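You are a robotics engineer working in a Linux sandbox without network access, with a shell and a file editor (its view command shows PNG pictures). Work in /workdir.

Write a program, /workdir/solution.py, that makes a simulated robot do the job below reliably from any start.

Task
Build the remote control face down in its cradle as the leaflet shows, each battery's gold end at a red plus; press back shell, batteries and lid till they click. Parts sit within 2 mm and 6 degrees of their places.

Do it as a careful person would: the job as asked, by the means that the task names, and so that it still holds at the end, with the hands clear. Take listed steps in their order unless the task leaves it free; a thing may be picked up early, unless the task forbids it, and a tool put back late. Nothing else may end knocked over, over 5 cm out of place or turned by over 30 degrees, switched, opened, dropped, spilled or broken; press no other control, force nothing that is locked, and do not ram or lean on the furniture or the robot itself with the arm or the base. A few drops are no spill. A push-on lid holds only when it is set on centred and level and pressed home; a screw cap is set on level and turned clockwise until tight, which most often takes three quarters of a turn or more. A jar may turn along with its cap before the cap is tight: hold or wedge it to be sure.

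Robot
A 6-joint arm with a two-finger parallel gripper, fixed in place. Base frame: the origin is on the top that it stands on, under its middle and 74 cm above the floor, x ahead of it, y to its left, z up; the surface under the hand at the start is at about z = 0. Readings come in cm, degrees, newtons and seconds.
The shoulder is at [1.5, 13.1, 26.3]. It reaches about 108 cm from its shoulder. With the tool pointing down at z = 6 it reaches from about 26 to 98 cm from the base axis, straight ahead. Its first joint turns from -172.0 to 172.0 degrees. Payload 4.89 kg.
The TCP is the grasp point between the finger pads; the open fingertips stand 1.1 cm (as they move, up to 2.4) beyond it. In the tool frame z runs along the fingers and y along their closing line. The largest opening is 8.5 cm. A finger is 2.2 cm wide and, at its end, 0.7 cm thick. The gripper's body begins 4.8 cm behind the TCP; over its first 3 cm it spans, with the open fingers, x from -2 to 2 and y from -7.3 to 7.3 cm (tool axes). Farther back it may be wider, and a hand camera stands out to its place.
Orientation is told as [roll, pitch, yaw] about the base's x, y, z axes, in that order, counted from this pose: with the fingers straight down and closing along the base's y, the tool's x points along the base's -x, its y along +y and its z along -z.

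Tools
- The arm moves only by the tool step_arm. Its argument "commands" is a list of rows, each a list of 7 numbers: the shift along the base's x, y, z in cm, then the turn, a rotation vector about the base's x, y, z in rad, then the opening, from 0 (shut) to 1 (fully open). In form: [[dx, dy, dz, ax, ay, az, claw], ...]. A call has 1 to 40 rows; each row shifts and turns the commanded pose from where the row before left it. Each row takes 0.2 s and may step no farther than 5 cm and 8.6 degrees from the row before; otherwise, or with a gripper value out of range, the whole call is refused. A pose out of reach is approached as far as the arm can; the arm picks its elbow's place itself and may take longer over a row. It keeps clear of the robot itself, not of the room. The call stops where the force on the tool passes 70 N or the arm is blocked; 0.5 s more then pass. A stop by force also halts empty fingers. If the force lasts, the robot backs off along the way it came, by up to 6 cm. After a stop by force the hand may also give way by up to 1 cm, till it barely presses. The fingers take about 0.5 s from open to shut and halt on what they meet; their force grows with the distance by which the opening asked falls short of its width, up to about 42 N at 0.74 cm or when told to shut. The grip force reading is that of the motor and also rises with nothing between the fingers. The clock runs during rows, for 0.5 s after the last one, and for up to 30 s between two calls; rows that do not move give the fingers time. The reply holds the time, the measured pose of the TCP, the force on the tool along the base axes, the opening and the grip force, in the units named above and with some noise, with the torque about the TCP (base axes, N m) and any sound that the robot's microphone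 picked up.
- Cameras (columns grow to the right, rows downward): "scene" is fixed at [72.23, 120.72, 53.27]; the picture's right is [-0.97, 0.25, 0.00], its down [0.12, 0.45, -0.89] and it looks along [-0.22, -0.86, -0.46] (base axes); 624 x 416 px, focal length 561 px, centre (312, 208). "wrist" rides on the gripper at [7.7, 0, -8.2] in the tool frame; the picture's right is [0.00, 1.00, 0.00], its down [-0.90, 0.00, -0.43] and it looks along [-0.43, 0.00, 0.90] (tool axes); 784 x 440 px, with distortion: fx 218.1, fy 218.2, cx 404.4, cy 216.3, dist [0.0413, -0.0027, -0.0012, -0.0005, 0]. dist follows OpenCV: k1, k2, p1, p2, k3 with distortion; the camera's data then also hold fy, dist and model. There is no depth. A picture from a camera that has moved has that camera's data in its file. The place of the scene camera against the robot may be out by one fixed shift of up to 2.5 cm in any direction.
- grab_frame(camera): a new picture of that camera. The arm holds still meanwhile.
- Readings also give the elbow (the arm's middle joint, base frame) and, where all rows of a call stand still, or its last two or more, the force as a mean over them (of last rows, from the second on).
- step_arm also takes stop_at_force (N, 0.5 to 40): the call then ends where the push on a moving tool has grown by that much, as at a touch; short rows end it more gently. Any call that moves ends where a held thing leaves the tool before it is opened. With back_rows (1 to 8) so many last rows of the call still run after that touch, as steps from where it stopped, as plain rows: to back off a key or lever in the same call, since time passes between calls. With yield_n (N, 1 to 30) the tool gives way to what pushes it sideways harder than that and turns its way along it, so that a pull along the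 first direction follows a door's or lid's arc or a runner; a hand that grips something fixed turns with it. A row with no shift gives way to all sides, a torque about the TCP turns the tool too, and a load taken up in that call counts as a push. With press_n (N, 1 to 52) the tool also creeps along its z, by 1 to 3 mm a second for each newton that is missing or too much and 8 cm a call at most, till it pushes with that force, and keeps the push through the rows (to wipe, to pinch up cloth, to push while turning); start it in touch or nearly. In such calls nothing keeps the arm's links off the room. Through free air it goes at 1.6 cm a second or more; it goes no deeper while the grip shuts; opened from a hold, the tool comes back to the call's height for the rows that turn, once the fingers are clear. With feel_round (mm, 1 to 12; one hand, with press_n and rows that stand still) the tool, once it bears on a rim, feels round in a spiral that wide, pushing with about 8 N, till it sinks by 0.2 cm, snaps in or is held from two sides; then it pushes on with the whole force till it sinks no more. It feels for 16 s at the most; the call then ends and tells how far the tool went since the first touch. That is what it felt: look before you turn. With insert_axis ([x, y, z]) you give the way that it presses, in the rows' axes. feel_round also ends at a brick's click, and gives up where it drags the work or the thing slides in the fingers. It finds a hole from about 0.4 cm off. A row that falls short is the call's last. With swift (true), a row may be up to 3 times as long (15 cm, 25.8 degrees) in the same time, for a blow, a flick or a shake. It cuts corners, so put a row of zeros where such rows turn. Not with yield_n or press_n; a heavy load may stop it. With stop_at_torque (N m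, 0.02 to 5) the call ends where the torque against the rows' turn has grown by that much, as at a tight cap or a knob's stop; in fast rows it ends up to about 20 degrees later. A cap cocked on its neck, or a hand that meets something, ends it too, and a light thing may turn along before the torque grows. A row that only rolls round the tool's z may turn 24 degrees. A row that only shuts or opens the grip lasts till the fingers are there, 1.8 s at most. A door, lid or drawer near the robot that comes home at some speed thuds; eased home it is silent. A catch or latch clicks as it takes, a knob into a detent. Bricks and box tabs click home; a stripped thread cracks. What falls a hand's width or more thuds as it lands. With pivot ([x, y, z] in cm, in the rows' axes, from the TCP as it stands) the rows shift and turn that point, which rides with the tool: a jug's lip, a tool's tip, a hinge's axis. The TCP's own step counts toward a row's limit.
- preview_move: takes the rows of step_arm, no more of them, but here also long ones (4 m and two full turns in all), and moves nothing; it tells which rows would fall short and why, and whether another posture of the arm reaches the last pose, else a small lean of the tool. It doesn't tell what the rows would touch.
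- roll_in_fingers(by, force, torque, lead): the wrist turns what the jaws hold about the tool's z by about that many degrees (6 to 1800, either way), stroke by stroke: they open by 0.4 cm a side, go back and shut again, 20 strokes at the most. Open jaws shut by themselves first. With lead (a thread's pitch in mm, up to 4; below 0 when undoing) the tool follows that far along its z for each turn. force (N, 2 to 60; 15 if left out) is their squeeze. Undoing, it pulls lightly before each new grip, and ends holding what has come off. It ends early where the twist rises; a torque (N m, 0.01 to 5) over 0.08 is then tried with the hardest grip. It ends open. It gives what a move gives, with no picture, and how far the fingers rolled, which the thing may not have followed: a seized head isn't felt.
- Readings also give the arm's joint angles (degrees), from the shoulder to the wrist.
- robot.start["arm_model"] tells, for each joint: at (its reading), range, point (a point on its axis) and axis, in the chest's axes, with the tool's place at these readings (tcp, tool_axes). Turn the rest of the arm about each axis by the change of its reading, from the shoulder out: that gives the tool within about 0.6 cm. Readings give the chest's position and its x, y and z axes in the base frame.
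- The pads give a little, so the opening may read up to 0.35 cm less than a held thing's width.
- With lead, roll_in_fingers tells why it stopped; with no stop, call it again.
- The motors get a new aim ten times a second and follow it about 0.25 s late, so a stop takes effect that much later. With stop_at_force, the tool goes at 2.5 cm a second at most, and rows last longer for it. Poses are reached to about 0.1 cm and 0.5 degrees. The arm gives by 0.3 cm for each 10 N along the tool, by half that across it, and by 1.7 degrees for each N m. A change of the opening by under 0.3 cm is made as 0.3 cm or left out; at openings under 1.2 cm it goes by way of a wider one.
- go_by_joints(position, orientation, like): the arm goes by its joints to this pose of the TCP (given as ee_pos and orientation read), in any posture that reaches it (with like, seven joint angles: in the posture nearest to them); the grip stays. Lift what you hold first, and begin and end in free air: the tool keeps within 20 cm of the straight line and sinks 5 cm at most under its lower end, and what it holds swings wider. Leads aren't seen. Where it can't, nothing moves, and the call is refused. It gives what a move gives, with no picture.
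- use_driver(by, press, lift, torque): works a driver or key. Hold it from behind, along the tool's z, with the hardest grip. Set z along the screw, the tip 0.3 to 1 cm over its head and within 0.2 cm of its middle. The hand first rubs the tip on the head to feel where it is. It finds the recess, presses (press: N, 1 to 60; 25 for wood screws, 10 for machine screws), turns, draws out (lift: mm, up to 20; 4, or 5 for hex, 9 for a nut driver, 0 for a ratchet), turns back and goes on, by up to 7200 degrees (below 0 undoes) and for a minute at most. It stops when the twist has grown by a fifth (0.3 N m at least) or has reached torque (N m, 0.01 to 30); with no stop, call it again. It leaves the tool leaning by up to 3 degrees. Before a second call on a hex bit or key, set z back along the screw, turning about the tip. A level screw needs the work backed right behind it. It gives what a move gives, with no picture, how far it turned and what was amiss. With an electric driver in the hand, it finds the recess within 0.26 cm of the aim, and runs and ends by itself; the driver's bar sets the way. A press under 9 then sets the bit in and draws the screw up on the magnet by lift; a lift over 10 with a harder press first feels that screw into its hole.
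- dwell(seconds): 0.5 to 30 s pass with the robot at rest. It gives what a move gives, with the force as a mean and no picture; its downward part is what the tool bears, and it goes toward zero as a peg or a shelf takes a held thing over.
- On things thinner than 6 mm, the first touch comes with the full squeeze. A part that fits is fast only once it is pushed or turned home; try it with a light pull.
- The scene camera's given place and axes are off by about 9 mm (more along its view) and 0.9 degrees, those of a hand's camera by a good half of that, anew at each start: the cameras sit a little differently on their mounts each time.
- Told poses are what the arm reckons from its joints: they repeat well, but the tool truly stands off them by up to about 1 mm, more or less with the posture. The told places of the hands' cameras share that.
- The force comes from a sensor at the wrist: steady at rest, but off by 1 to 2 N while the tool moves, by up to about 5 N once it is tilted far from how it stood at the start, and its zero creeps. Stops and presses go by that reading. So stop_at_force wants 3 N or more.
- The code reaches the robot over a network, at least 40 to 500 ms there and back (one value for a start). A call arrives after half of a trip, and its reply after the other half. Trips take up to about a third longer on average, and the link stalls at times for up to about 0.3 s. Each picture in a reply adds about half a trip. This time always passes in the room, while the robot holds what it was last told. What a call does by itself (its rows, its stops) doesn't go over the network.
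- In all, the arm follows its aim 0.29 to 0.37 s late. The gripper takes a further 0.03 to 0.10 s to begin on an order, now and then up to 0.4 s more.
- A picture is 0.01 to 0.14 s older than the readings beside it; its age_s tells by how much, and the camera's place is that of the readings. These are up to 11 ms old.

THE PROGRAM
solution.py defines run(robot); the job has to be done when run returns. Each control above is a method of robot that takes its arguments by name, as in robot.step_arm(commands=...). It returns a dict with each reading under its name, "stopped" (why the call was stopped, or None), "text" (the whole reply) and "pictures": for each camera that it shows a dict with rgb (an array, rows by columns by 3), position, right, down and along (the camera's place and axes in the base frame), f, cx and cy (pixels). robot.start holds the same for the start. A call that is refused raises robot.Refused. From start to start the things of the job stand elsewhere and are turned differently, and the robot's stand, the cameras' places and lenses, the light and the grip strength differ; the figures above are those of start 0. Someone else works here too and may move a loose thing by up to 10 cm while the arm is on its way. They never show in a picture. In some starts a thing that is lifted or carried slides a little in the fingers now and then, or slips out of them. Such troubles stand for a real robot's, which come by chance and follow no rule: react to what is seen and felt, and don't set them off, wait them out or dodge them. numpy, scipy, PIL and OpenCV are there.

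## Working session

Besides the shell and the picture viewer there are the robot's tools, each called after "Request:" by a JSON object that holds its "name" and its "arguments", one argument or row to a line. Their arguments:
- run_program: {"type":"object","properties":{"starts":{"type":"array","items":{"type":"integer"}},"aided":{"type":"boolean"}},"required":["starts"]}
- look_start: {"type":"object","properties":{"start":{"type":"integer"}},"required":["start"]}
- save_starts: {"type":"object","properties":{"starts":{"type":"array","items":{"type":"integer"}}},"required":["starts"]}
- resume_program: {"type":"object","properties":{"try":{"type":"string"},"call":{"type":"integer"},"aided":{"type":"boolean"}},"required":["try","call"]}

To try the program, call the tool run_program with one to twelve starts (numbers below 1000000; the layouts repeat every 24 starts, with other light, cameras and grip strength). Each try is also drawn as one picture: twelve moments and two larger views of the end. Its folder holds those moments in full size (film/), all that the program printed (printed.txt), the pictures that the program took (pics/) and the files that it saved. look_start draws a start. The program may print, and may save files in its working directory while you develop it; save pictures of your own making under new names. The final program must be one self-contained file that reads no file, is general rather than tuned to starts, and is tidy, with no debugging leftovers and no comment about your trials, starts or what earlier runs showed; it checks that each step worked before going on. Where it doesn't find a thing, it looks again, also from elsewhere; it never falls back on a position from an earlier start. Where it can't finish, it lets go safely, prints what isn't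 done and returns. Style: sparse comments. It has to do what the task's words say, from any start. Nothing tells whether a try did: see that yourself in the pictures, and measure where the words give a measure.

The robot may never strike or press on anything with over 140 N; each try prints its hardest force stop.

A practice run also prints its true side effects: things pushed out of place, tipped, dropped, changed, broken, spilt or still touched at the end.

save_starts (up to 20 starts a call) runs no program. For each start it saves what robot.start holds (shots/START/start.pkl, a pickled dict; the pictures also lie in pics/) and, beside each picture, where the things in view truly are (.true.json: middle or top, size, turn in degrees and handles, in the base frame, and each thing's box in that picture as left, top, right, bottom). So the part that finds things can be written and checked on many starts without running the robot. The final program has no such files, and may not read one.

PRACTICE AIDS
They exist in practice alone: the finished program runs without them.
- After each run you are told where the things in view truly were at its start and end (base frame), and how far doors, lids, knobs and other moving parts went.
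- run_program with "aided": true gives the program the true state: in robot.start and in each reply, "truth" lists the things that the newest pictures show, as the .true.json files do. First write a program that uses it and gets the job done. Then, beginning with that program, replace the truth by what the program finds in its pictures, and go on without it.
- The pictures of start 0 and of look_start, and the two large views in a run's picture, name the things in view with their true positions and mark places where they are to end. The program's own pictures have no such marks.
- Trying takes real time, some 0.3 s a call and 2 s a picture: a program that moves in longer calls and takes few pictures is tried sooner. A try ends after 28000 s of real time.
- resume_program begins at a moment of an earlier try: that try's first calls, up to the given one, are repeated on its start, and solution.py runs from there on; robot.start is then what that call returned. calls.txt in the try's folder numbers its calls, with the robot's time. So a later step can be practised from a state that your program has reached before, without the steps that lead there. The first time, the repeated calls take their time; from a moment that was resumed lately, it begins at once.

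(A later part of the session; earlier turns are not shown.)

```bash
cd /workdir; cat dev/build.py; cat src/a_base.py src/b_shape.py src/c_parts.py
```

```text
#!/usr/bin/env python3
"""Concatenates src into solution.py (or the given path)."""
import re,sys
names='a_base b_shape c_parts d_fit e_arm f_world g_find h_station i_survey j_grips k_plan k_hands l_job'.split()
text='\n\n'.join('\n'.join(l for l in open(f'/workdir/src/{n}.py').read().split('\n') if not l.endswith('# dev')).strip('\n')+'\n' for n in names)
text=re.sub(r'\n{4,}','\n\n\n',text)
compile(text,'solution.py','exec')
open(sys.argv[1] if len(sys.argv)>1 else '/workdir/solution.py','w').write(text); print(len(text.split('\n')),'lines; longest',max(map(len,text.split('\n'))))
"""Builds the remote control in its cradle. Lengths in cm, poses as 4x4 matrices."""
from contextlib import suppress
from functools import cache
from itertools import islice

import cv2
import numpy as np
from scipy.spatial.transform import Rotation
from dev_log import log, snap, checkpoint, DEBUG, BUILDER  # dev

UP = np.array([0.0, 0.0, 1.0])


def turn(axis, degrees):
    return Rotation.from_euler(axis, degrees, degrees=True).as_matrix()


def pose(p=(0, 0, 0), R=np.eye(3)):
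    T = np.eye(4)
    T[:3, :3], T[:3, 3] = R, p
    return T


def flat(x, y, z, yaw=0.0):
    return pose((x, y, z), turn('z', yaw))


def inv(T):
    return pose(-T[:3, :3].T @ T[:3, 3], T[:3, :3].T)


def apply(T, points):
    return np.asarray(points, float) @ T[:3, :3].T + T[:3, 3]


def nudged(T, twist):
    """T after a small shift and turn given in its own axes."""
    return T @ pose(twist[:3], Rotation.from_rotvec(twist[3:]).as_matrix())


def twist_of(T):
    return np.r_[T[:3, 3], Rotation.from_matrix(T[:3, :3]).as_rotvec()]


def adjoint(T):
    R, p = T[:3, :3], T[:3, 3]
    return np.block([[R, np.cross(p, R.T).T], [np.zeros((3, 3)), R]])


def yaw_of(T):
    return np.degrees(np.arctan2(T[1, 0] - T[0, 1], T[0, 0] + T[1, 1]))


def tilt_of(T):
    return np.degrees(np.arccos(np.clip(T[2, 2], -1, 1)))


def gap(A, B):
    """Distance and angle between two poses."""
    t = twist_of(inv(A) @ B)
    return np.linalg.norm(t[:3]), np.degrees(np.linalg.norm(t[3:]))


def wrap(degrees):
    return (degrees + 180) % 360 - 180


def unit(v):
    return np.asarray(v, float) / np.linalg.norm(v)
from a_base import *  # dev


# ---------------------------------------------------------------- shapes

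def rect(w, h, x=0.0, y=0.0, r=0.0):
    if not r:
        return np.array([(-w, -h), (w, -h), (w, h), (-w, h)]) / 2 + (x, y)
    a = np.radians((np.arange(4)[:, None] * 90 + np.linspace(180, 270, 5)).ravel())
    return np.repeat(rect(w - 2 * r, h - 2 * r, x, y), 5, 0) + r * np.c_[np.cos(a), np.sin(a)]


def disc(r, x=0.0, y=0.0, n=16):
    a = np.arange(n) * 2 * np.pi / n
    return r * np.c_[np.cos(a), np.sin(a)] + (x, y)


class Shape:
    """A body as flat faces; faces that look alike share a tone, and each tone has a paint."""

    def __init__(self):
        self.faces, self.paints = [], []

    def tone(self, paint):
        self.paints.append(paint)
        return len(self.paints) - 1

    def face(self, loops, tone, T):
        self.faces.append(([apply(T, loop) for loop in loops], tone))

    def prism(self, ring, z0, z1, paint, holes=(), top=None, T=np.eye(4)):
        lower = [np.c_[q, np.full(len(q), z0)] for q in [ring] + [h[::-1] for h in holes]]
        upper = [np.c_[q, np.full(len(q), z1)] for q in [ring if top is None else top] + [h[::-1] for h in holes]]
        self.face(upper, self.tone(paint), T)
        self.face([q[::-1] for q in lower], self.tone(paint), T)
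        for a, b in zip(lower, upper):
            for i in range(len(a)):
                if i == 0 or unit(a[i] - a[i - 1]) @ unit(a[i - 1] - a[i - 2]) < 0.8:
                    tone = self.tone(paint)
                self.face([[a[i - 1], a[i], b[i], b[i - 1]]], tone, T)
        return self

    def box(self, w, h, x, y, z0, z1, paint, bevel=0.0):
        self.prism(rect(w, h, x, y), z0, z1 - bevel, paint)
        if bevel:
            self.prism(rect(w, h, x, y), z1 - bevel, z1, paint, top=rect(w - 2 * bevel, h - 2 * bevel, x, y))
        return self

    def mark(self, ring, z, paint):
        self.face([np.c_[ring, np.full(len(ring), z + 0.003)]], self.tone(paint), np.eye(4))
        return self

    def done(self, lead=None):
        """lead: the paint that gives the body away."""
        self.lead = lead or self.paints[0]
        loops = [(i, q) for i, (qs, _) in enumerate(self.faces) for q in qs]
        self.a = np.vstack([q for _, q in loops])
        self.b = np.vstack([np.roll(q, -1, 0) for _, q in loops])
        self.owner = np.concatenate([np.full(len(q), i) for i, q in loops])
        self.normal = np.array([unit(np.cross(qs[0], np.roll(qs[0], -1, 0)).sum(0)) for qs, _ in self.faces])
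        self.anchor = np.array([qs[0][0] for qs, _ in self.faces])
        self.tones = np.array([t for _, t in self.faces])
        self.low, self.high = self.a.min(0), self.a.max(0)
        self.corners = np.array([(x, y, z) for x in (0, 1) for y in (0, 1) for z in (0, 1)]) \
            * (self.high - self.low) + self.low
        self.middle = (self.low + self.high) / 2
        return self

    @cache
    def points(self, step=0.4):
        """Points all along the edges."""
        count = (np.linalg.norm(self.b - self.a, axis=1) / step).astype(int) + 1
        k, edge = spread(0 * count, count)
        points = self.a[edge] + (k / count[edge])[:, None] * (self.b - self.a)[edge]
        return points[np.unique(np.round(2 * points / step), axis=0, return_index=True)[1]]


def spread(first, count):
    """Runs of consecutive integers, and the run that each belongs to."""
    run = np.repeat(np.arange(len(count)), count)
    return np.arange(len(run)) + (first - np.cumsum(count) + count)[run], run


def render(bodies, f, centre, size):
    """Tone (0 for none, counted on through the bodies) and nearness per pixel for (shape, pose in the lens) pairs."""
    w, h = size
    best, base = np.zeros(w * h, np.int64), 1
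    for shape, T in bodies:
        a, b, n = apply(T, shape.a), apply(T, shape.b), shape.normal @ T[:3, :3].T
        d = (n * apply(T, shape.anchor)).sum(1)
        shown = (d < -1e-6) & (np.bincount(shape.owner, a[:, 2] < 0.5) == 0)
        keep = shown[shape.owner]
        a, b, face = f * a[keep, :2] / a[keep, 2:] + centre, f * b[keep, :2] / b[keep, 2:] + centre, shape.owner[keep]
        rows = np.clip(np.ceil(np.sort(np.c_[a[:, 1], b[:, 1]])), 0, h).astype(int)
        y, e = spread(rows[:, 0], rows[:, 1] - rows[:, 0])
        x = a[e, 0] + (y - a[e, 1]) * (b[e, 0] - a[e, 0]) / (b[e, 1] - a[e, 1])
        x = np.clip(np.ceil(x), 0, w).astype(int)
        order = np.argsort((face[e] * h + y) * (w + 1) + x)
        x, y, face = x[order].reshape(-1, 2), y[order][::2], face[e][order][::2]
        plane = n[face] / d[face, None] * 2.0 ** 30
        start = (plane[:, 1] * (y - centre[1]) - plane[:, 0] * centre[0]) / f + plane[:, 2]
        x, s = spread(x[:, 0], x[:, 1] - x[:, 0])
        near = (start[s] + (plane[:, 0] / f)[s] * x).astype(np.int64)
        np.maximum.at(best, (y * w)[s] + x, near << 14 | (shape.tones[face] + base)[s])
        base += len(shape.paints)
    best = best.reshape(h, w)
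    return best & 16383, (best >> 14).astype(np.float32) / 2.0 ** 30
from b_shape import *  # dev


# ---------------------------------------------------------------- the things of the job
# Each stands on z = 0 the way up that it is built in, with y towards the remote's display end.

PITCH = np.array([1.767, 1.955])
CAP, FLANGE, PAD = 0.48, 0.55, 0.8
BAY = -4.477
SIDES = (-1, 1)
ALONG_Y = pose(R=turn('x', -90))


def cradle_shape():
    s = Shape().box(8.25, 19.35, 0, 0, 0, 1.2, 'slate')
    s.mark(np.array([(-0.4, -1.11), (0.4, -1.11), (0.4, -0.13), (1.12, -0.13), (0, 1.1), (-1.12, -0.13),
                     (-0.4, -0.13)]), 1.2, 'yellow')
    for k in SIDES:
        s.box(5.35, 4.87, 0, k * 5.52, 1.2, 1.6, 'slate').box(3.18, 0.84, 0, k * 8.55, 1.2, 2.17, 'slate', 0.24)
        for j in SIDES:
            s.box(0.8, 2.0, j * 3.18, k * 6.1, 1.2, 2.17, 'slate', 0.24)
            s.prism(disc(0.33, j * 3.19, k * 8.79), 1.2, 1.32, 'steel')
    return s.done()


def front_shape():
    outer, inner = rect(5.46, 16.2, r=0.8), rect(5.06, 15.8, r=0.6)
    holes = [rect(1.43, 1.33, *(PITCH * (i, j))) for i in (-1, 0, 1) for j in (-1, 0, 1)]
    s = Shape().prism(outer, 0, 0.2, 'white', holes + [rect(3.6, 3.2, 0, 5.0)])
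    s.prism(np.vstack([[(-1.14, 8.1)], np.roll(outer, 5, 0), [(1.14, 8.1), (1.14, 7.9)], np.roll(inner, 5, 0)[::-1],
                       [(-1.14, 7.9)]]), 0.2, 0.94, 'white')
    for k in SIDES:
        s.prism(disc(0.28, k * 1.8, -3.25), 0.2, 0.65, 'white')
        s.prism(disc(0.16, k * 1.8, -3.25), 0.65, 1.25, 'white', top=disc(0.1, k * 1.8, -3.25))
        s.box(0.27, 2.37, k * 2.366, 5.0, 0.2, 0.52, 'white', 0.08)
        s.box(0.79, 0.34, k * 1.91, 7.23, 0.2, 0.63, 'white', 0.08)
        s.box(0.32, 0.3, k * 1.325, 7.477, 0.2, 0.64, 'white', 0.08)
    return s.box(4.0, 0.06, 0, 2.92, 0.2, 0.3, 'white').done()


def keys_shape(spots, outline, paint):
    s = Shape().prism(np.array(outline), CAP, FLANGE, paint)
    for x, y in PITCH * spots:
        s.prism(rect(1.08, 1.0, x, y), 0, 0.1, paint, top=rect(1.28, 1.2, x, y)).box(1.28, 1.2, x, y, 0.1, CAP, paint)
        s.box(1.05, 1.22, x, y, FLANGE, PAD, paint).mark(disc(0.245, x, y), PAD, 'black')
    return s.done()


def board_shape():
    s = Shape().prism(rect(4.59, 10.85, r=0.15), 0, 0.13, 'green', [disc(0.21, k * 1.8, -5.04) for k in SIDES])
    s.prism(disc(0.59, 0, -0.39), 0.13, 1.06, 'black').box(1.4, 1.4, 0, 1.81, 0.13, 0.29, 'black')
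    s.prism(disc(0.25, -1.5, -2.59), 0.13, 0.85, 'navy')
    return s.prism(disc(0.25, 0, -0.38), 4.68, 5.54, 'grey', T=ALONG_Y).done()


def back_shape():
    outer = rect(5.48, 16.18, r=0.78)
    s = Shape().prism(outer, 1.42, 1.6, 'white', [rect(3.17, 5.52, 0, BAY)])
    s.prism(outer, 0.36, 1.42, 'white', [rect(2.55, 4.86, 0, BAY)]).prism(outer, 0.25, 0.36, 'white')
    s.prism(rect(4.96, 15.7, r=0.55), 0, 0.25, 'white').box(0.25, 3.4, 0, BAY, 0.36, 0.85, 'white')
    arm = np.array([(0.08, 0.08), (0.08, 0.34), (-0.08, 0.34)])
    plus = np.vstack([arm @ turn('z', a)[:2, :2].T for a in (0, 90, 180, 270)])
    for k in SIDES:
        s.mark(plus + (k * 0.71, BAY + k * 1.45), 0.36, 'red')
        s.mark(rect(0.68, 0.16, -k * 0.71, BAY + k * 1.45), 0.36, 'black')
    return s.done()


def battery_shape():
    s = Shape().prism(disc(0.51), -2.145, 0.99, 'black', T=ALONG_Y).prism(disc(0.51), 0.99, 2.07, 'gold', T=ALONG_Y)
    return s.prism(disc(0.15), 2.07, 2.24, 'steel', T=ALONG_Y).done('gold')


def wooden(*blocks):
    s = Shape()
    for block in blocks:
        s.box(*block, 'wood')
    return s.done()


CRADLE, FRONT, BOARD, BACK, BATTERY = cradle_shape(), front_shape(), board_shape(), back_shape(), battery_shape()
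FRAME = Shape().prism(rect(4.36, 4.0), 0, 0.05, 'black', [rect(3.55, 3.07)]) \
    .prism(rect(4.36, 4.0), 0.05, 0.36, 'black', [rect(3.96, 3.6)]).done()
DISPLAY = Shape().box(3.87, 3.48, 0, 0, 0.05, 0.18, 'sage').box(3.87, 2.87, 0, 0.305, 0.18, 0.32, 'white') \
    .box(3.58, 0.5, 0, -1.43, 0.18, 0.32, 'pink').done('white')
ROCKER = keys_shape([(0, -0.5), (0, 0.5)], rect(1.44, 3.7), 'navy')
POWER = keys_shape([(0, 0)], rect(1.44, 1.7), 'orange')
MAT = keys_shape([(0, 1), (0, 0), (1, 0), (-1, -1), (0, -1), (1, -1)],
                 [(-2.487, -2.8), (2.487, -2.8), (2.487, 0.96), (0.92, 0.96), (0.92, 2.8), (-0.92, 2.8),
                  (-0.92, -1.02), (-2.487, -1.02)], 'grey')
WINDOW = Shape().box(2.19, 0.78, 0, 0, 0, 1.15, 'ruby').box(2.88, 0.21, 0, 0.05, 0.01, 0.54, 'ruby').done()
LID = Shape().box(3.08, 5.42, 0, 0, 0, 0.15, 'white') \
    .mark(np.array([(0, 0.12), (0.5, 1.08), (-0.5, 1.08)]), 0.15, 'slate').done()
PLANK = 18.4, 20.0, 0, 0, 0, 0.8
TRAYS = (wooden(PLANK, *((0.36, 0.46, x, y, 0.8, 1.15) for x in (2.31, 3.33, 6.73, 7.74) for y in (0.42, -2.4))),
         wooden(PLANK, *((3.0, 0.6, 4.6, y, 0.8, 1.62) for y in (4.84, -5.27))))
STANDS = (wooden((1.85, 3.7, 5.1, 5.75, 0.8, 1.53), *((3.2, 0.6, -5.15, y, 0.8, 1.53) for y in (-1.85, 5.7))),
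          wooden(*((2.35, 2.15, -5.05, y, 0.8, 1.53) for y in (5.4, -1.98))))
FILTER = Shape().box(5.0, 16.8, 0, 0, 0, 1.6, 'black').done()
SLOPE = 60.0
LEAFLET = Shape()
for row in range(6):
    LEAFLET.prism(rect(42, 5.1, 0, 5.1 * row + 2.55), -0.1, 0, 'print', T=pose(R=turn('x', SLOPE)))
LEAFLET.done()
```

```bash
cd /workdir; cat src/f_world.py src/h_station.py src/i_survey.py
```

```text
from e_arm import *  # dev


# ---------------------------------------------------------------- moving about the station

HIGH, STAND_RADIUS = 5.0, 20.8


def hand_balls(width):
    """Centres and radii of balls that cover the hand, in the tool's axes."""
    tip = tip_of(width)
    pairs = [(0, width / 2 + 0.35, tip - 0.9, 1.3), (0, width / 2 + 0.7, tip - 3, 1.4),
             (0, width / 2 + 1.3, tip - 6, 2.2), (0, 4.6, -8.5, 2.6)]
    return np.array([(x, k * y, z, r) for x, y, z, r in pairs for k in SIDES]
                    + [(0, 0, -11, 4.2), (0, 0, -17, 4.2), (-4.4, 0, -11, 2.8), (8.4, 0, -9.8, 2.2)])


class Relief:
    """The heights of all that is known round a spot."""

    def __init__(self, bodies, spot, half=14, scale=10):
        self.spot, self.scale, self.n = spot, scale, int(half * scale)
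        far, n = 600.0, self.n
        back = inv(pose((*spot[:2], far), np.diag([1.0, -1, -1])))
        near = render([(s, back @ T) for s, T in bodies], far * scale, np.array([n, n]), (2 * n + 1, 2 * n + 1))[1]
        self.heights, self.grown = np.maximum(far - 1 / np.maximum(near, 0.5 / far), 0), {}

    def under(self, points, margin=0.1):
        """The greatest height within margin of each point."""
        if margin not in self.grown:
            k = 2 * round(margin * self.scale) + 1
            self.grown[margin] = cv2.dilate(self.heights, cv2.getStructuringElement(cv2.MORPH_ELLIPSE, (k, k)))
        q = np.clip(np.round((points[..., :2] - self.spot[:2]) * (1, -1) * self.scale) + self.n, 0, 2 * self.n).astype(int)
        return self.grown[margin][q[..., 1], q[..., 0]]

    def clearance(self, points, margin=0.1):
        return (points[..., 2] - self.under(points, margin)).min()


class Mover(Arm):
    """The arm, keeping clear of the leaflets and of what lies on the table."""

    def __init__(self, robot):
        super().__init__(robot)
        self.leaflets, self.load = [], np.zeros((0, 4))
        self.home = np.array([55.0, 5.0, 40.0])

    def margins(self, T, width=None):
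        """How far hand, load and wrist are from the leaflets and from the table, and how far the pose is within reach."""
        _, wrist, within = self.posture(T)
        balls = np.vstack([hand_balls(self.opening if width is None else width), self.load])
        points, radii = np.vstack([apply(T, balls[:, :3]), wrist]), np.r_[balls[:, 3], np.full(len(wrist), 5.0)]
        aside = 99.0
        for P in self.leaflets:
            beyond = np.abs(apply(inv(P @ pose(R=turn('x', SLOPE))), points) - (0, 12.8, -7)) - (22, 17.8, 7)
            away = np.linalg.norm(np.maximum(beyond, 0), axis=1) + np.minimum(beyond.max(1), 0)
            aside = min(aside, (away - radii).min())
        above = min((points[:, 2] - radii)[6:12].min() + 1, wrist[:, 2].min() - 9.5)
        off_stand = (np.hypot(*points[:, :2].T) - radii)[4:12].min() - STAND_RADIUS
        return np.array([aside, above, min(within, off_stand)])

    def room(self, T, width=None):
        aside, above, within = self.margins(T, width)
        return min(aside, above) if within > 0 else -1.0

    def passable(self, stops, *ends):
        """Whether the way through some stops is free; it may be as tight as the ends are, but less so away from them."""
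        tight = [(E[:3, 3], self.margins(E) - 0.05) for E in ends]

        def need(T):
            return np.min([(2, 2, 0), *(m + (0.1 * np.linalg.norm(T[:3, 3] - p), 0, 0) for p, m in tight)], 0)

        return all((self.margins(T) > need(T)).all() for T in self.through(*stops, pace=2.0))

    def lowest(self, T, relief=None):
        """The least height of hand and load over the table, or over a relief."""
        balls = np.vstack([hand_balls(self.opening), self.load])
        centres = apply(T, balls[:, :3])
        return (centres[:, 2] - balls[:, 3] - (np.maximum(relief.under(centres, 1.5), 1.2) if relief else 0)).min()

    def scene(self):
        return []

    def landscape(self, spot, half=28):
        return Relief([b for b in self.scene() if b[0] is not LEAFLET], spot, half, 3)

    def way_out(self, T, hub):
        """A stop near a pose by which the tool gets round the end of a leaflet to a hub."""
        stops = [pose((x, y, 0)) @ T for reach in (6, 12, 20) for x, y in disc(reach, n=24)]
        return next((P for P in [T] + stops if self.passable([T, P, hub], T)), T)

    def ways(self, A, B):
        """The stops of ever longer ways between two poses."""
        yield A, B
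        for share in (0.08, 0.2, 0.4, 0.7, 1):
            yield A, *[pose(T[:3, 3] + share * (self.home - T[:3, 3]), T[:3, :3]) for T in (A, B)], B
        hub = downward(*self.home, np.degrees(np.arctan2(self.home[1], self.home[0])))
        yield A, self.way_out(A, hub), hub, self.way_out(B, hub), B

    def travel(self, goal):
        """Goes through free air. Next to a leaflet the fingers wait with opening."""
        wanted = self.opening
        if self.margins(self.aim)[0] < 1:
            self.opening = min(wanted, self.width)
        for attempt in range(3):
            ends = [raised(T, max(HIGH - self.lowest(T), 0)) for T in (self.aim, goal)]
            stops = next((stops for stops in islice(self.ways(*ends), 2 * attempt, None) if self.passable(stops, *ends)
                          and min(map(self.lowest, self.through(*stops))) > HIGH - 0.2), None)
            if stops is None:
                raise Trouble('no free way for the arm')
            if self.move(*stops, goal):
                if self.opening != wanted:
                    self.grip(wanted)
                return
        raise Trouble('the arm did not get to where it was sent')

    def stance(self, place, target, yaw):
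        """A free pose of the tool from which the camera, at about that place, sees the target."""
        relief = self.landscape(place)
        for shift in (0, 2, 4, 7, 11, 16):
            at = place + shift * unit(self.home - place)
            for spin in (0, 30, -30, 60, -60, 180, 90, -90, 135, -135):
                ahead, _, below = turn('z', -yaw - spin) @ (target - at)
                for tip in (0, -10, 10, -22):
                    T = downward(0, 0, 0, yaw + spin, 9 - np.degrees(np.arctan2(ahead, -below)) + tip)
                    T[:3, 3] = at - T[:3, :3] @ MOUNT[:3, 3]
                    x, _, z = apply(inv(T @ MOUNT), target)
                    if abs(x) < 0.8 * z and T[2, 2] < -0.7 and self.room(T) > 2 \
                            and self.lowest(T) > 3.5 and self.lowest(T, relief) > 0.6:
                        return T
        raise Trouble('no place to look from')

    def look_at(self, target, yaw, back=0.0, side=0.0, height=13.5):
        self.travel(self.stance(target + turn('z', yaw) @ (-back, side, height), target, yaw))
        return self.look()
from g_find import *  # dev


# ---------------------------------------------------------------- the station

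class Station(Mover):
    """Finds the fixed things, and sets the camera right against them."""

    def __init__(self, robot):
        super().__init__(robot)
        self.cradle, self.trays, self.survey = None, [], []

    @property
    def fixtures(self):
        return [(CRADLE, self.cradle), *zip(TRAYS, self.trays)]

    def find_trays(self):
        self.move(raised(self.aim, 42 - self.aim[2, 3]))
        views, seen = [], []
        for bearing in (20, -25, 0, 55, -60):
            self.travel(downward(*turn('z', bearing) @ (52, 0, 42), bearing - 90, 8))
            views.append(self.look())
            if self.eye.table is None:
                self.eye.table = table_tint(views[0])
            for spot in spots(TRAYS[1], views[-1:], 0.8, 6, 1.5, 60)[:4]:
                seen.append(search(TRAYS[1], spins(3, 0, 180), spot, views[-1:], 5, 2.5)[0])
            pairs = [(a + b, A, B) for a, A in seen for b, B in seen
                     if min(a, b) > 0.45 and 26 < gap(A, B)[0] < 46 and np.hypot(*B[:2, 3]) < 95
                     and np.hypot(*A[:2, 3]) < np.hypot(*B[:2, 3])]
            if len(views) < 2 or not pairs:
                continue
            pair = max(pairs, key=lambda p: p[0])[1:]
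            for A, B in (pair, pair[::-1]):
                x, y, _ = A[:3, 3] - B[:3, 3]
                yaw = np.degrees(np.arctan2(y, x))
                self.cradle = flat(*(A[:2, 3] + B[:2, 3]) / 2, 0, yaw)
                self.trays = [flat(*T[:2, 3], 0, yaw + wrap(2 * (yaw_of(T) - yaw)) / 2) for T in (A, B)]
                self.leaflets = leaflet_feet(views, self.cradle[:3, 3], yaw)
                if any((np.abs((inv(self.cradle) @ L)[:2, 3] - (0, 18)) < (24, 11)).all() for L in self.leaflets):
                    return views
        raise Trouble('the parts boards and the leaflet are not to be seen')

    def measure_fixtures(self, height):
        """Fits cradle, boards and camera to views from close by; tells whether the outcome is sound."""
        middle, yaw = apply(self.cradle, (0, 0, 1.2)), yaw_of(self.cradle)
        self.eye.fix = np.eye(4)
        views = [self.look_at(middle, yaw + 90, 3, 0, height)]
        score, cradle = search(CRADLE, spins(2, yaw, 80), middle, views, 7, 4)[0]
        if score < 0.15:
            return False
        poses = [cradle] + [search(s, spins(1, yaw_of(T), 14), apply(T, s.middle), views, 3, 4)[0][1]
                            for s, T in zip(TRAYS, self.trays)]
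        middle, yaw, shapes = apply(cradle, (0, 0, 1.2)), yaw_of(cradle), (CRADLE, *TRAYS)
        views += [self.look_at(middle, yaw + spin, back, 0, z)
                  for spin, back, z in ((0, 1, 16), (0, 10, 12), (180, 10, 12), (180, 1, 16))]
        for zooms, doubt in (((0.12, 0.2, 0.3), 1e-4), ((0.4, 0.8), 0.1)):
            poses = calibrate(self.eye, list(zip(shapes, poses)), views, zooms=zooms, doubt=doubt)
        if any(abs(T[2, 3]) > 0.55 or likeness(s, T, views[:1], []) < 0.2 for s, T in zip(shapes, poses)):
            log('!station', [T[2, 3] for T in poses])  # dev
            return False
        (self.cradle, *self.trays), self.close_views = poses, views
        return True

    def find_station(self):
        overviews = self.find_trays()
        self.home = apply(self.cradle, (0, -10, 32))
        if not any(self.measure_fixtures(height) for height in (24, 28, 21)):
            raise Trouble('the cradle is not to be seen')
        self.home = apply(self.cradle, (0, -10, 32))
        self.survey = self.close_views[:1] + self.look_round()
        self.leaflets = leaflet_feet(overviews + self.survey, self.cradle[:3, 3], yaw_of(self.cradle))

    def look_round(self):
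        views = []
        for x, y in ((-26, 8), (-26, -16), (0, -18), (0, 10), (24, 8), (24, -16)):
            with suppress(Trouble):
                views.append(self.look_at(apply(self.cradle, (x, y, 0)), yaw_of(self.cradle) + 90, 3, 0, 26))
        return views
from h_station import *  # dev


# ---------------------------------------------------------------- finding the parts

class Part:
    """A loose part. girth: size of its blot of colour; height: of its middle, mostly; tips: how it may lie tilted;
    stand: the board and the place on it that are meant for it."""

    def __init__(self, name, shape, girth, height, twofold=False, tips=(), stand=None):
        self.name, self.shape, self.girth, self.height, self.twofold = name, shape, girth, height, twofold
        self.tips, self.stand = [turn('xy', t) for t in tips], stand
        self.radius = np.linalg.norm(shape.high - shape.middle)
        self.pose, self.score, self.doubt, self.seated = None, 0.0, 1.5, False
        self.sightings, self.views, self.misses, self.shifts = [], [], [], 0

    @property
    def middle(self):
        return apply(self.pose, self.shape.middle)

    def missed(self, T):
        """How often the tool has failed at about this pose."""
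        return sum(far < 0.7 and angle < 25 for far, angle in (gap(T, P) for P in self.misses))

    def turns(self, rests=()):
        step = np.clip(28 / self.radius, 3, 15)
        return spins(step, 0, 180 if self.twofold else 360) + [S @ R for R in rests for S in spins(step)]


def all_parts():
    rolls = [(0, a) for a in (90, 180, 30, 60, 120, 150)]
    pitches = [(a, 0) for a in (90, 30, 60, 135)]
    tilts = [(0, 180), (12, 0), (-12, 0), (0, 15), (0, -15), (0, 30), (0, -30)]
    return {p.name: p for p in (
        Part('filter', FILTER, 2.5, 0.8, True),
        Part('circuit board', BOARD, 2.0, 2.0, tips=tilts, stand=(0, -5.14, 3.0)),
        Part('battery lid', LID, 1.3, 1.7, tips=tilts, stand=(0, 5.0, 5.74)),
        Part('front shell', FRONT, 2.5, 1.2, tips=tilts[1:]),
        Part('back shell', BACK, 2.5, 0.8, tips=tilts[1:]),
        Part('display', DISPLAY, 1.3, 1.7, tips=tilts, stand=(1, -5.16, -2.05)),
        Part('display frame', FRAME, 1.7, 1.7, True, tilts, stand=(1, -5.16, 5.44)),
        Part('key mat', MAT, 1.8, 0.7, tips=tilts),
        Part('rocker', ROCKER, 0.8, 0.7, True, rolls + [(20, 0)]),
        Part('power key', POWER, 0.6, 0.7, True, rolls + pitches + [(30, 30), (30, -30)]),
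        Part('infrared window', WINDOW, 0.6, 0.8, True, pitches + [(180, 0), (0, 25)]),
        *(Part(f'{n} battery', BATTERY, 0.45, 0.9, tips=[(a, 0) for a in (-35, -18, 18, 35)]) for n in ('first', 'second')))}


def best_views(views, point, radius, count):
    """The views that show a place most clearly."""
    points = point + np.c_[np.vstack([disc(radius, n=6), (0, 0)]), np.zeros(7)]

    def merit(view):
        u, v = view.project(points)
        h, w = view.rgb.shape[:2]
        shown = np.mean((u > 3) & (u < w - 4) & (v > 3) & (v < h - 4) & view.clear_of_hand(points))
        offset = view.lens[:3, 3] - point
        return shown ** 3 * offset[2] / (offset @ offset)

    ranked = sorted(views, key=merit, reverse=True)[:count]
    return [v for v in ranked if merit(v) > 0.4 * merit(ranked[0])]


def sight(part, views, cradle, hints, known):
    """Scores and rough poses for a part from views far off, best first."""
    places = [(p, 0) for p in spots(part.shape, views, part.height, part.girth, 4, 32, known)
              if (np.abs(apply(inv(cradle), p)[:2] - (-3, -8)) < (50, 34)).all()][:6]
    found = []
    for spot, bonus in places + [(hint, 0.15) for hint in hints]:
        shown = best_views(views, spot, part.radius, 3)
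        if shown:
            turns = part.turns(part.tips[:1] if part.radius < 2.5 else ())
            score, T = search(part.shape, turns, spot, shown, 1.2 + 0.7 * part.radius,
                              np.clip(30 / part.radius, 4, 8), np.arange(0.3, 2.4, 0.45) - spot[2], known)[0]
            found.append((score + bonus, T))
    return sorted(found, key=lambda f: -f[0])


def unexplained(shape, poses, views, others):
    """For each of some rival poses, how much of the pictures it leaves unexplained."""
    points = np.vstack([apply(T, shape.corners) for T in poses])
    rests = np.full(len(poses), 1e-6)
    for view in views:
        patch = Patch(view, points, 2 if np.ptp(points, axis=0).max() < 8 else 1, 6)
        for i, T in enumerate(poses if patch.inner.any() else ()):
            rest = patch.image - blur(patch.colours(patch.draw([(shape, T), *others])[0]), patch.sigma)
            rests[i] += np.log1p(total(rest * rest)[patch.inner] / 60).mean()
    return rests / len(views)


def around(bodies, spot, radius):
    return [(s, T) for s, T in bodies
            if np.linalg.norm(apply(T, s.middle) - spot) < radius + np.linalg.norm(s.high - s.middle)]


def spun(shape, T, degrees):
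    """The pose turned about the shape's own middle."""
    return T @ pose(shape.middle) @ flat(0, 0, 0, degrees) @ pose(-shape.middle)


def pin_down(part, spot, views, known, reach=1.5):
    """Score and exact pose of a part that lies near a spot, from close views."""
    shape, small = part.shape, part.radius < 3.1
    found = [T for _, T in search(shape, part.turns(part.tips), spot, views, reach, np.clip(36 / part.radius, 4, 12),
                                  np.arange(-0.9, 1.3, 0.3), known)]
    level = next(T for T in found if tilt_of(T) < 1)
    rough = [level, spun(shape, level, 90)] if small else [level]
    for T in found:
        if len(rough) < (6 if small else 3) and all(gap(spun(shape, T, a), Q)[1] > (28 if small else 10) for Q in rough
                                                    for a in ((0, 180) if part.twofold else (0,))):
            rough.append(T)
    others = around(known, apply(level, shape.middle), part.radius + 2)
    zooms = (0.3, 0.6, 1) if part.radius > 5 else (0.6, 1.2, 2)
    poses = [refine(shape, T, views, others, zooms) for T in rough]
    relief = Relief([b for b in others if b[0] in (CRADLE, *TRAYS)], apply(level, shape.middle))
    if shape is BATTERY:  # its glinting end can tilt a free fit
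        resting = raised(level, -relief.clearance(apply(level, shape.points()), 0))
        poses.append(refine(shape, resting, views, others, zooms, LEVEL))
    sunk = [np.percentile(relief.under(q, 0) - q[:, 2], 90) for q in (apply(T, shape.points()) for T in poses)]
    scores = np.array([likeness(shape, T, views, known) - 0.07 * (tilt_of(T) > 150) for T in poses])
    scores -= np.clip(np.array(sunk) - 0.3, 0, 0.3)
    rests = unexplained(shape, poses, views, others)
    best = np.argmax(scores - 3 * rests / rests.min())
    part.rivals = list(zip(scores, rests, poses))  # dev
    return scores[best], poses[best]


def outward(T, views, others):
    """The window's tabs sit nearer to its outer face: how much better a pose fits the views than the reversed one."""
    poses = [refine(WINDOW, spun(WINDOW, T, a), views, others, (2, 3)) for a in (0, 180)]
    as_is, reverse = unexplained(WINDOW, poses, views, others)
    return np.log(reverse / as_is)
```

```bash
cd /workdir; cat src/j_grips.py src/k_plan.py
```

```text
from i_survey import *  # dev


# ---------------------------------------------------------------- ways to take a part

@cache
def finger_points(shut, wide):
    """Points on what the fingers sweep between two openings, in the tool's axes."""
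    tip = tip_of(shut)
    x, y = np.meshgrid(np.linspace(-0.98, 0.98, 11), np.linspace(shut / 2 + 0.1, wide / 2 + 0.58, 9))
    points = [np.c_[x.ravel(), y.ravel(), np.full(x.size, tip)]]
    for back in (0.15, 0.4, 0.8, 1.3, 2, 2.9, 3.8, 5, 6.2):
        half, outer = np.interp(back, (0, 3.8, 6.2), (1.1, 1.1, 1.9)), np.interp(back, (0, 3.8, 6.2), (0.68, 1.3, 3.1))
        x, y = np.meshgrid(np.linspace(-half, half, 7), np.linspace(shut / 2, wide / 2 + outer, 4))
        points.append(np.c_[x.ravel(), y.ravel(), np.full(x.size, tip - back)])
    points = np.vstack(points)
    return np.vstack([points, points * (1, -1, 1)])


class Grip:
    """The tool's pose in a part's axes. ground: the height of the tips over the ground, where that is to be felt first;
    rough: good only for moving the part, which may turn as it is squeezed."""

    def __init__(self, T, width, cost, ground=None, rough=False):
        self.pose, self.width, self.cost, self.ground, self.rough = T, width, cost, ground, rough


def grip_at(point, yaw, width, depth, lean=0.0, cost=0.0, ground=None):
    """A grip that closes along the part's y turned by yaw, with the tips depth beyond the point."""
    corner = HALF_TIP * np.sign(lean) * (ground is not None)
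    return Grip(downward(*point, yaw, lean) @ pose((corner, 0, depth - tip_of(width))), width, cost, ground)


def both(yaw):
    return yaw, yaw + 180


def shell_grips(width, z, depth):
    return [grip_at((0, y, z), yaw, width, depth - less, lean, abs(y) / 3 + abs(lean) / 15 + 3 * less)
            for y in (0, -1.2, 1.2, -2.4, 2.4, -3.4, 3.4) for yaw in both(90) for less in (0, 0.2)
            for lean in (0, -8, 8, -16, 16, 25, 35)]


def plate_grips(width, below):
    return [grip_at((0, 0, 0), yaw, width, below) for yaw in both(0)] \
        + [grip_at((0, 0, 0.03), yaw, width, 0, cost=3, ground=0) for yaw in both(0)]


def key_grips(length, inward):
    return [grip_at((0.45 * inward, 0, FLANGE), yaw, length, FLANGE - 0.07, ground=0.07) for yaw in both(0)]


# The grips by which each part can be built in. The rounded tips hold only from about 0.3 below an edge.
FITTING_GRIPS = {
    FRONT: shell_grips(5.46, 0.5, 0.25),
    FRAME: plate_grips(4.0, 0.12),
    DISPLAY: plate_grips(3.48, 0.21),
    ROCKER: key_grips(3.7, 1),
    POWER: key_grips(1.7, -1),
    MAT: key_grips(5.6, 0),
    WINDOW: [grip_at((0, 0, 1.15), yaw, 0.78, 0.55) for yaw in both(0)],
    BOARD: [grip_at((0, -0.39, 1.06), yaw, 1.18, 0.62, 0, cost) for yaw, cost in ((90, 0), (0, 1), (180, 1), (270, 2))],
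    BACK: shell_grips(5.48, 1.0, 0.4),
    BATTERY: [grip_at((0, y, 0), yaw, 1.02, 0.35, cost=abs(y)) for y in (0, -0.6, 0.6, -1.2, 1.2) for yaw in both(90)],
    LID: [grip_at((0, y, 0), yaw, 3.08, 0.28, cost=abs(y)) for y in (0, -0.6, 0.6) for yaw in both(90)]
    + [grip_at((0, 0, 0), yaw, 3.08, 0, lean, 6 - lean / 20, 0) for yaw in both(90) for lean in (50, 40)]}


def pinch(shape, P, relief, tips):
    """The rough grip on a shape at P with the middle of the fingertips over a pose, as deep as they can go; or None."""
    body = apply(P, shape.points(0.1))

    def between(T, half=HALF_TIP):
        q = apply(inv(T), body)
        return q[(np.abs(q[:, 0]) < half) & (q[:, 2] < -0.13)]

    def tool(T, q):
        return T @ pose((0, (q[:, 1].min() + q[:, 1].max()) / 2, -tip_of(min(np.ptp(q[:, 1]), FULL))))

    tips = raised(tips, body[:, 2].min() - tips[2, 3] + HALF_TIP * abs(tips[2, 0]))
    q = between(tips)
    if not len(q) or np.ptp(q[:, 1]) > FULL - 1:
        return None
    width = round(np.ptp(q[:, 1]), 1)
    free = relief.clearance(apply(tool(tips, q), finger_points(width, width + 0.5))) - 0.02
    tips = raised(tips, -min(free, 0.5))
    q = between(tips)
    if not len(q) or not 0.3 < np.ptp(q[:, 1]) < FULL - 1 or q[:, 2].min() < -5:
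        return None
    width, pads = np.ptp(q[:, 1]), [q[k * q[:, 1] > (k * q[:, 1]).max() - 0.04][:, ::2] for k in SIDES]
    low, high = np.maximum(*(p.min(0) for p in pads)), np.minimum(*(p.max(0) for p in pads))
    askew, spread = np.linalg.norm(np.maximum(low - high, 0)) / width, np.linalg.norm(np.maximum(high - low, 0))
    depth, wedge = -low[1], np.ptp(between(tips, HALF_TIP + 0.3)[:, 1]) - width
    lever = np.linalg.norm(apply(inv(tips) @ P, shape.middle)[::2] - (low + high) / 2)
    if askew > 0.4 or depth < 0.19 or wedge > 0.2:
        return None
    cost = 12 * askew + 15 * wedge + 0.8 / (spread + 0.25) + 0.3 / (depth - 0.1) + lever / 3 + 8 * abs(tips[2, 1])
    cost += 10 * (shape is BATTERY and width > 1.5)  # held by its ends, it rolls out
    return Grip(inv(P) @ tool(tips, q), round(width, 2), cost, 0.02 if free < 0.5 else None, True)


def pinches(shape, P, relief):
    """Rough grips, cheapest first. A slight roll of the hand lengthens its reach."""
    middle, body = apply(P, shape.middle), apply(P, shape.a)
    axes = [np.degrees(np.arctan2(y, x)) for x, y, z in P[:3, :3].T if abs(z) < 0.99]
    square, grips = {round(a + k) % 360 for a in axes for k in range(0, 360, 90)}, []
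    for yaw in square | set(range(0, 360, 20)):
        along = turn('z', yaw)[:, 0]
        ends = np.sort((body - middle) @ along)[[0, -1]]
        for x in np.linspace(ends[0] - 0.3, ends[1] + 0.3, 9):
            grips += [pinch(shape, P, relief, downward(*middle + x * along, yaw, lean))
                      for lean in (-45, -30, -15, 0, 15, 30, 45, 58)]
            grips += [pinch(shape, P, relief, downward(*middle + x * along, yaw, lean) @ pose(R=turn('x', roll)))
                      for lean in (-20, 0, 20) for roll in (-9, -5, 5, 9) if yaw in square]
    return sorted(filter(None, grips), key=lambda grip: grip.cost)
from j_grips import *  # dev


# ---------------------------------------------------------------- finding parts and planning how to take them

def zooms_for(part):
    return (1, 2) if part.radius < 5 else (0.6, 1.2)


def upright(shape, T):
    """A battery's pose with its own z as far up as it goes."""
    if shape is not BATTERY:
        return T
    x = unit(np.cross(T[:3, 1], UP))
    return pose(T[:3, 3], np.c_[x, T[:3, 1], np.cross(x, T[:3, 1])])


def is_level(T, within=0.5):
    return abs(tilt_of(T) - 90) > 90 - within


def levelled(part, views, others):
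    """The part's pose; what lies nearly level is taken to lie level."""
    T = upright(part.shape, part.pose)
    if not is_level(T, 1.2 if part.radius > 5 else 5.5):
        return T
    R = Rotation.align_vectors([UP * np.sign(T[2, 2])], [T[:3, 2]])[0].as_matrix() @ T[:3, :3]
    T = pose(apply(T, part.shape.middle) - R @ part.shape.middle, R)
    return refine(part.shape, T, views, others, zooms_for(part)[1:], (1, 1, 1, 1e-4, 1e-4, 1))


class Planner(Station):
    def __init__(self, robot):
        super().__init__(robot)
        self.parts, self.held, self.hold = all_parts(), None, None

    def scene(self, *without):
        parts = [p for p in self.parts.values() if p.pose is not None and p not in without and p is not self.held]
        return [*self.fixtures, *zip(STANDS, self.trays), *((LEAFLET, T) for T in self.leaflets),
                *((p.shape, p.pose) for p in parts)]

    def near(self, part):
        return around(self.scene(part), part.middle, part.radius + 2)

    def take_stock(self):
        """Rough places of the loose parts. The shells look alike and may lie on each other, so both orders are tried."""
        def spot(part):
            part.pose = None
            found = sight(part, self.survey, self.cradle, hints[part], self.scene())
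            part.sightings = [f for f in found if f[0] > 0.1]
            score, part.pose = part.sightings[0] if part.sightings else (0.0, None)
            return score

        loose, hints, scores = [p for p in self.parts.values() if not p.seated], {}, {}
        for part in loose:
            hints[part] = [part.middle] if part.pose is not None else \
                [apply(self.trays[part.stand[0]], (*part.stand[1:], part.height))] if part.stand else []
            part.pose = None
        front, back = self.parts['front shell'], self.parts['back shell']
        for part in loose:
            scores[part] = spot(part)
            if part is back and front in loose:
                first = [(p.sightings, p.pose) for p in (front, back)]
                front.pose = None
                if spot(back) + spot(front) < scores[front] + scores[back]:
                    (front.sightings, front.pose), (back.sightings, back.pose) = first
        log('stock', [(p.name[:9], p.sightings[0][0] if p.sightings else None) for p in loose])  # dev

    def inspect(self, part, spot):
        """Score, pose and views of the part, looked for closely round a spot; what lies oddly is viewed from all sides."""
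        known = self.scene(part, *[self.parts['back shell']] * (part.shape is FRONT))
        height, views = 15 if part.radius > 5 else 12.5, []
        for stances in (((90, 2.5, -5.5), (90, 9, 0), (90, 2.5, 5.5)), ((180, 9, 0), (270, 7, 0), (0, 9, 0))):
            for yaw, back, side in stances:
                with suppress(Trouble):
                    views.append(self.look_at(spot, yaw_of(self.cradle) + yaw, back, side, height))
            if not views:
                raise Trouble('no place to look from')
            score, T = pin_down(part, spot, views, known, 8 if part.radius > 7 else part.doubt)
            log('inspect', part.name, score, T)  # dev
            snap(views[1], [(part.shape, T)])  # dev
            if score < 0.15 or tilt_of(upright(part.shape, T)) < 20 and not part.misses:
                break
        return score, T, views

    def search_near(self, part, spot):
        """The likeliest places for the part within a hand's width of a spot."""
        spot, places = np.r_[spot[:2], 1.2], []
        with suppress(Trouble):
            views = [self.look_at(spot, yaw_of(self.cradle) + 90, 3, side, 19) for side in (-6, 6)]
            for score, T in search(part.shape, part.turns(part.tips[:2]), spot, views, 12, np.clip(30 / part.radius, 4, 8),
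                                   np.arange(-1, 2.2, 0.4), self.scene(part)):
                place = apply(T, part.shape.middle)
                if score > 0.2 and all(np.linalg.norm(place - p) > 2 for p in places):
                    places.append(place)
                    log('!near', score, T)  # dev
        return places[:2]

    def places(self, part):
        """Where to look for a part, from ever wider searches."""
        if part.pose is not None:
            yield part.middle
            yield from self.search_near(part, part.middle)
        self.survey = self.look_round()
        self.take_stock()
        yield from (apply(T, part.shape.middle) for _, T in part.sightings[:3])
        for y in (0, -19):
            for x in (0, -19, 19, -36):
                yield from self.search_near(part, apply(self.cradle, (x, y, 0)))

    def find(self, part, places, least=0.3):
        """Looks closely at one place after another till the part is seen well; tells whether it was seen at all.
        The farther from where it last was, and from the work, the better it has to be seen."""
        self.opening, best, last = FULL, (least, None), part.middle if part.score else None
        for k, place in enumerate(places):
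            with suppress(*FAULTS):
                found = self.inspect(part, place)
                far = 0 if last is None else np.interp(np.linalg.norm(place - last), (4, 25), (0, 0.15))
                outside = np.interp(abs(apply(inv(self.cradle), place)[0] + 6), (38, 46), (0, 0.15))
                best = max(best, (found[0] - far - outside, found), key=lambda b: b[0])
            if best[0] > max(0.42 - 0.06 * k, 0.27):
                break
        if best[1]:
            part.score, part.pose, part.views = best[1]
            part.pose, part.doubt = levelled(part, part.views, self.near(part)), 1.5
        return bool(best[1])

    def locate(self, part):
        if not self.find(part, self.places(part), 0.2):
            raise Trouble(f'the {part.name} is not to be found')

    def ground(self, part, half=14, scale=10):
        """The relief round a part, lowered where the part is seen a little too deep in it."""
        relief = Relief(self.scene(part), part.middle, half, scale)
        lowest = apply(part.pose, part.shape.points())[:, 2].min()
        floor = 0.8 if lowest > 0.5 and relief.under(part.middle, 0) > 0.7 else 0.0
        relief.heights -= np.clip(floor - lowest, 0, 0.28)
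        return relief

    def awkward(self, T, width):
        room = min(self.room(P, width) for P in (T, backed(T, 4), raised(T, 4)))
        return np.inf if room < 0.5 else 1 / room + abs(self.posture(T)[0]) / 300

    def approach(self, T, width, relief):
        """The opening with which to come to a grip, and a cost that tells how tight it is."""
        for cost, (spare, margin) in enumerate(((1.0, 0.3), (0.7, 0.2), (0.5, 0.1))):
            if relief.clearance(apply(T, finger_points(width, width + spare)), margin) > -0.04:
                balls = hand_balls(width + spare)[6:]
                if relief.clearance(apply(T, balls[:, :3]) - np.outer(balls[:, 3], UP), 1.5) > -0.3:
                    return width + spare, cost + self.awkward(T, width + spare)
        return width, np.inf

    def choose(self, part, seat, twofold):
        """The best grip that takes the part as it lies and can bring it to its seat, or None."""
        relief, best = self.ground(part), (np.inf, None)
        relief.heights -= np.interp(part.shifts, (1, 5), (0, 0.2))  # ever less fussy where moving it has not helped
        for grip in FITTING_GRIPS[part.shape]:
            for spin in (0, 180) if twofold else (0,):
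                T = spun(part.shape, part.pose, spin) @ grip.pose
                if grip.cost >= best[0] or T[2, 2] > -0.4 or part.missed(T) > 2:
                    continue
                wide, cost = self.approach(T, grip.width, relief)
                cost += grip.cost + self.awkward(seat @ grip.pose, wide) + 2 * part.missed(T)
                if cost < best[0]:
                    best = cost, (grip, spin, wide)
        return best[1]

    def neighbours(self, part, margin):
        """The loose parts within margin of a part; without a margin, those that lie on it."""
        own = Relief([(part.shape, part.pose)], part.middle)

        def meets(other):
            points = apply(other.pose, other.shape.points())
            under = own.under(points, margin)
            return ((under > 0.05) & (points[:, 2] > under + 0.2 - 9 * margin)).any()

        return [p for p in self.parts.values()
                if p.pose is not None and p.shape is not FILTER and not p.seated and p is not part and meets(p)]

    def parking(self, part):
        """A free spot on the table, well within reach."""
        bodies = [(inv(T), s) for s, T in self.scene(part) if s is not LEAFLET]

        def merit(p):
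            free = min(np.linalg.norm(q - np.clip(q, s.low, s.high)) for q, s in ((apply(B, p), s) for B, s in bodies))
            return min(free - part.radius, 8) - 0.2 * abs(np.linalg.norm((p - self.shoulder)[:2]) - 56) \
                - 0.05 * np.linalg.norm(p - part.middle)

        return max(apply(self.cradle, [(x, y, 0) for x in range(-28, 30, 3) for y in range(-28, -12, 3)]), key=merit)

    def choose_shift(self, part):
        """A grip for a part that lies badly, and the tool's pose for setting it down as upright as can be."""
        spot = self.parking(part)
        here, there = self.ground(part), Relief(self.scene(part), spot, 24, 5)
        outward = np.degrees(np.arctan2(spot[1], spot[0]))
        best = np.inf, None
        for grip in pinches(part.shape, part.pose, here) + FITTING_GRIPS[part.shape]:
            T = part.pose @ grip.pose
            if T[2, 2] > -0.5 or grip.cost > best[0] or part.missed(T):
                continue
            wide, cost = self.approach(T, grip.width, here)
            cost += grip.cost + 3 * (1 + T[2, 2])
            hold = inv(grip.pose)
            for lean in range(-45, 65, 5) if cost < best[0] else ():
                tilt = tilt_of(upright(part.shape, downward(0, 0, 0, 0, lean) @ hold))
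                price = cost + np.interp(tilt, (0, 25, 35, 72, 100, 180), (0, 1.5, 6, 9, 20, 40)) + abs(lean) / 60
                for yaw in outward + np.array([90, -90, 0, 180]) if price < best[0] else ():
                    P = downward(0, 0, 0, yaw, lean)
                    P[:3, 3] = spot - apply(P @ hold, part.shape.middle)
                    P = raised(P, 0.05 - apply(P @ hold, part.shape.a)[:, 2].min())
                    drop = max(0.05 - there.clearance(apply(P, finger_points(grip.width, grip.width + 0.7))), 0)
                    P = raised(P, drop)
                    full = price + 2 * drop + self.awkward(P, wide)
                    if full < best[0]:
                        best = full, (grip, wide, P)
        log('shift', best[0], best[1] and (part.pose @ best[1][0].pose, best[1][2], best[1][2] @ inv(best[1][0].pose)))  # dev
        return best[1]

    def ways_out(self, part, relief):
        """Straight ways along which the part can slide onto bare table, each with a cost, cheapest first."""
        body, ways = apply(part.pose, part.shape.points()), []
        sunk = max(-relief.clearance(body, 0), 0)
        for heading in disc(1, n=24):
            steps = np.outer(np.arange(0, 16.1, 0.5), np.r_[heading, 0])
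            under = relief.under(body + steps[:, None], 0)
            covered = (under > 0.3).mean(1)
            climbs = np.maximum.accumulate(covered - np.minimum.accumulate(covered))
            bumps = np.maximum.accumulate((under - body[:, 2]).max(1))
            for k in range(4, len(steps), 2):
                end = part.middle + steps[k]
                x, y, _ = apply(inv(self.cradle), end)
                tight = sum(relief.under(body + steps[k], margin).max() > 0.3 for margin in (0.4, 1.0, 1.6, 2.2))
                if bumps[k] < sunk + 0.15 and covered[k] == 0 and abs(x + 7) < 37 and y > -29:
                    reach = max(abs(np.linalg.norm((end - self.shoulder)[:2]) - 62) - 24, 0)
                    ways.append((k / 10 + 20 * climbs[k] + 1.2 * tight + reach, steps[k]))
        return sorted(ways, key=lambda way: way[0])

    def choose_drag(self, part):
        """The pose in which the shut fingertips meet the part, and the way to draw it to where it can be gripped."""
        relief, own = self.ground(part, 28, 5), Relief([(part.shape, part.pose)], part.middle)
        own.heights[own.heights == 0] = -9
        tips, best = finger_points(0, 0), (np.inf, None)
        for price, way in self.ways_out(part, relief)[:40]:
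            for lean in (0, -12, 12, -24, 24, 36):
                for yaw in range(0, 360, 30) if price + abs(lean) / 12 < best[0] else ():
                    T = downward(0, 0, 0, yaw, lean)
                    T[:3, 3] = part.middle - apply(T, (-HALF_TIP * np.sign(lean), 0, tip_of(0)))
                    T = raised(T, -own.clearance(apply(T, tips), 0))
                    sink = max(apply(T, tips)[:, 2].min() - (part.shape.middle - part.shape.low)[2], 0)
                    path = [pose(t * way - t * sink * UP) @ T for t in np.linspace(0, 1, 6)]
                    if min(relief.clearance(apply(P, tips), 0.2) for P in path) > 0.05:
                        cost = price + abs(lean) / 12 + self.awkward(T, 0) + self.awkward(path[-1], 0) + part.missed(T)
                        best = min(best, (cost, (T, way)), key=lambda b: b[0])
        log('drag', best[0], best[1])  # dev
        return best[1]
```

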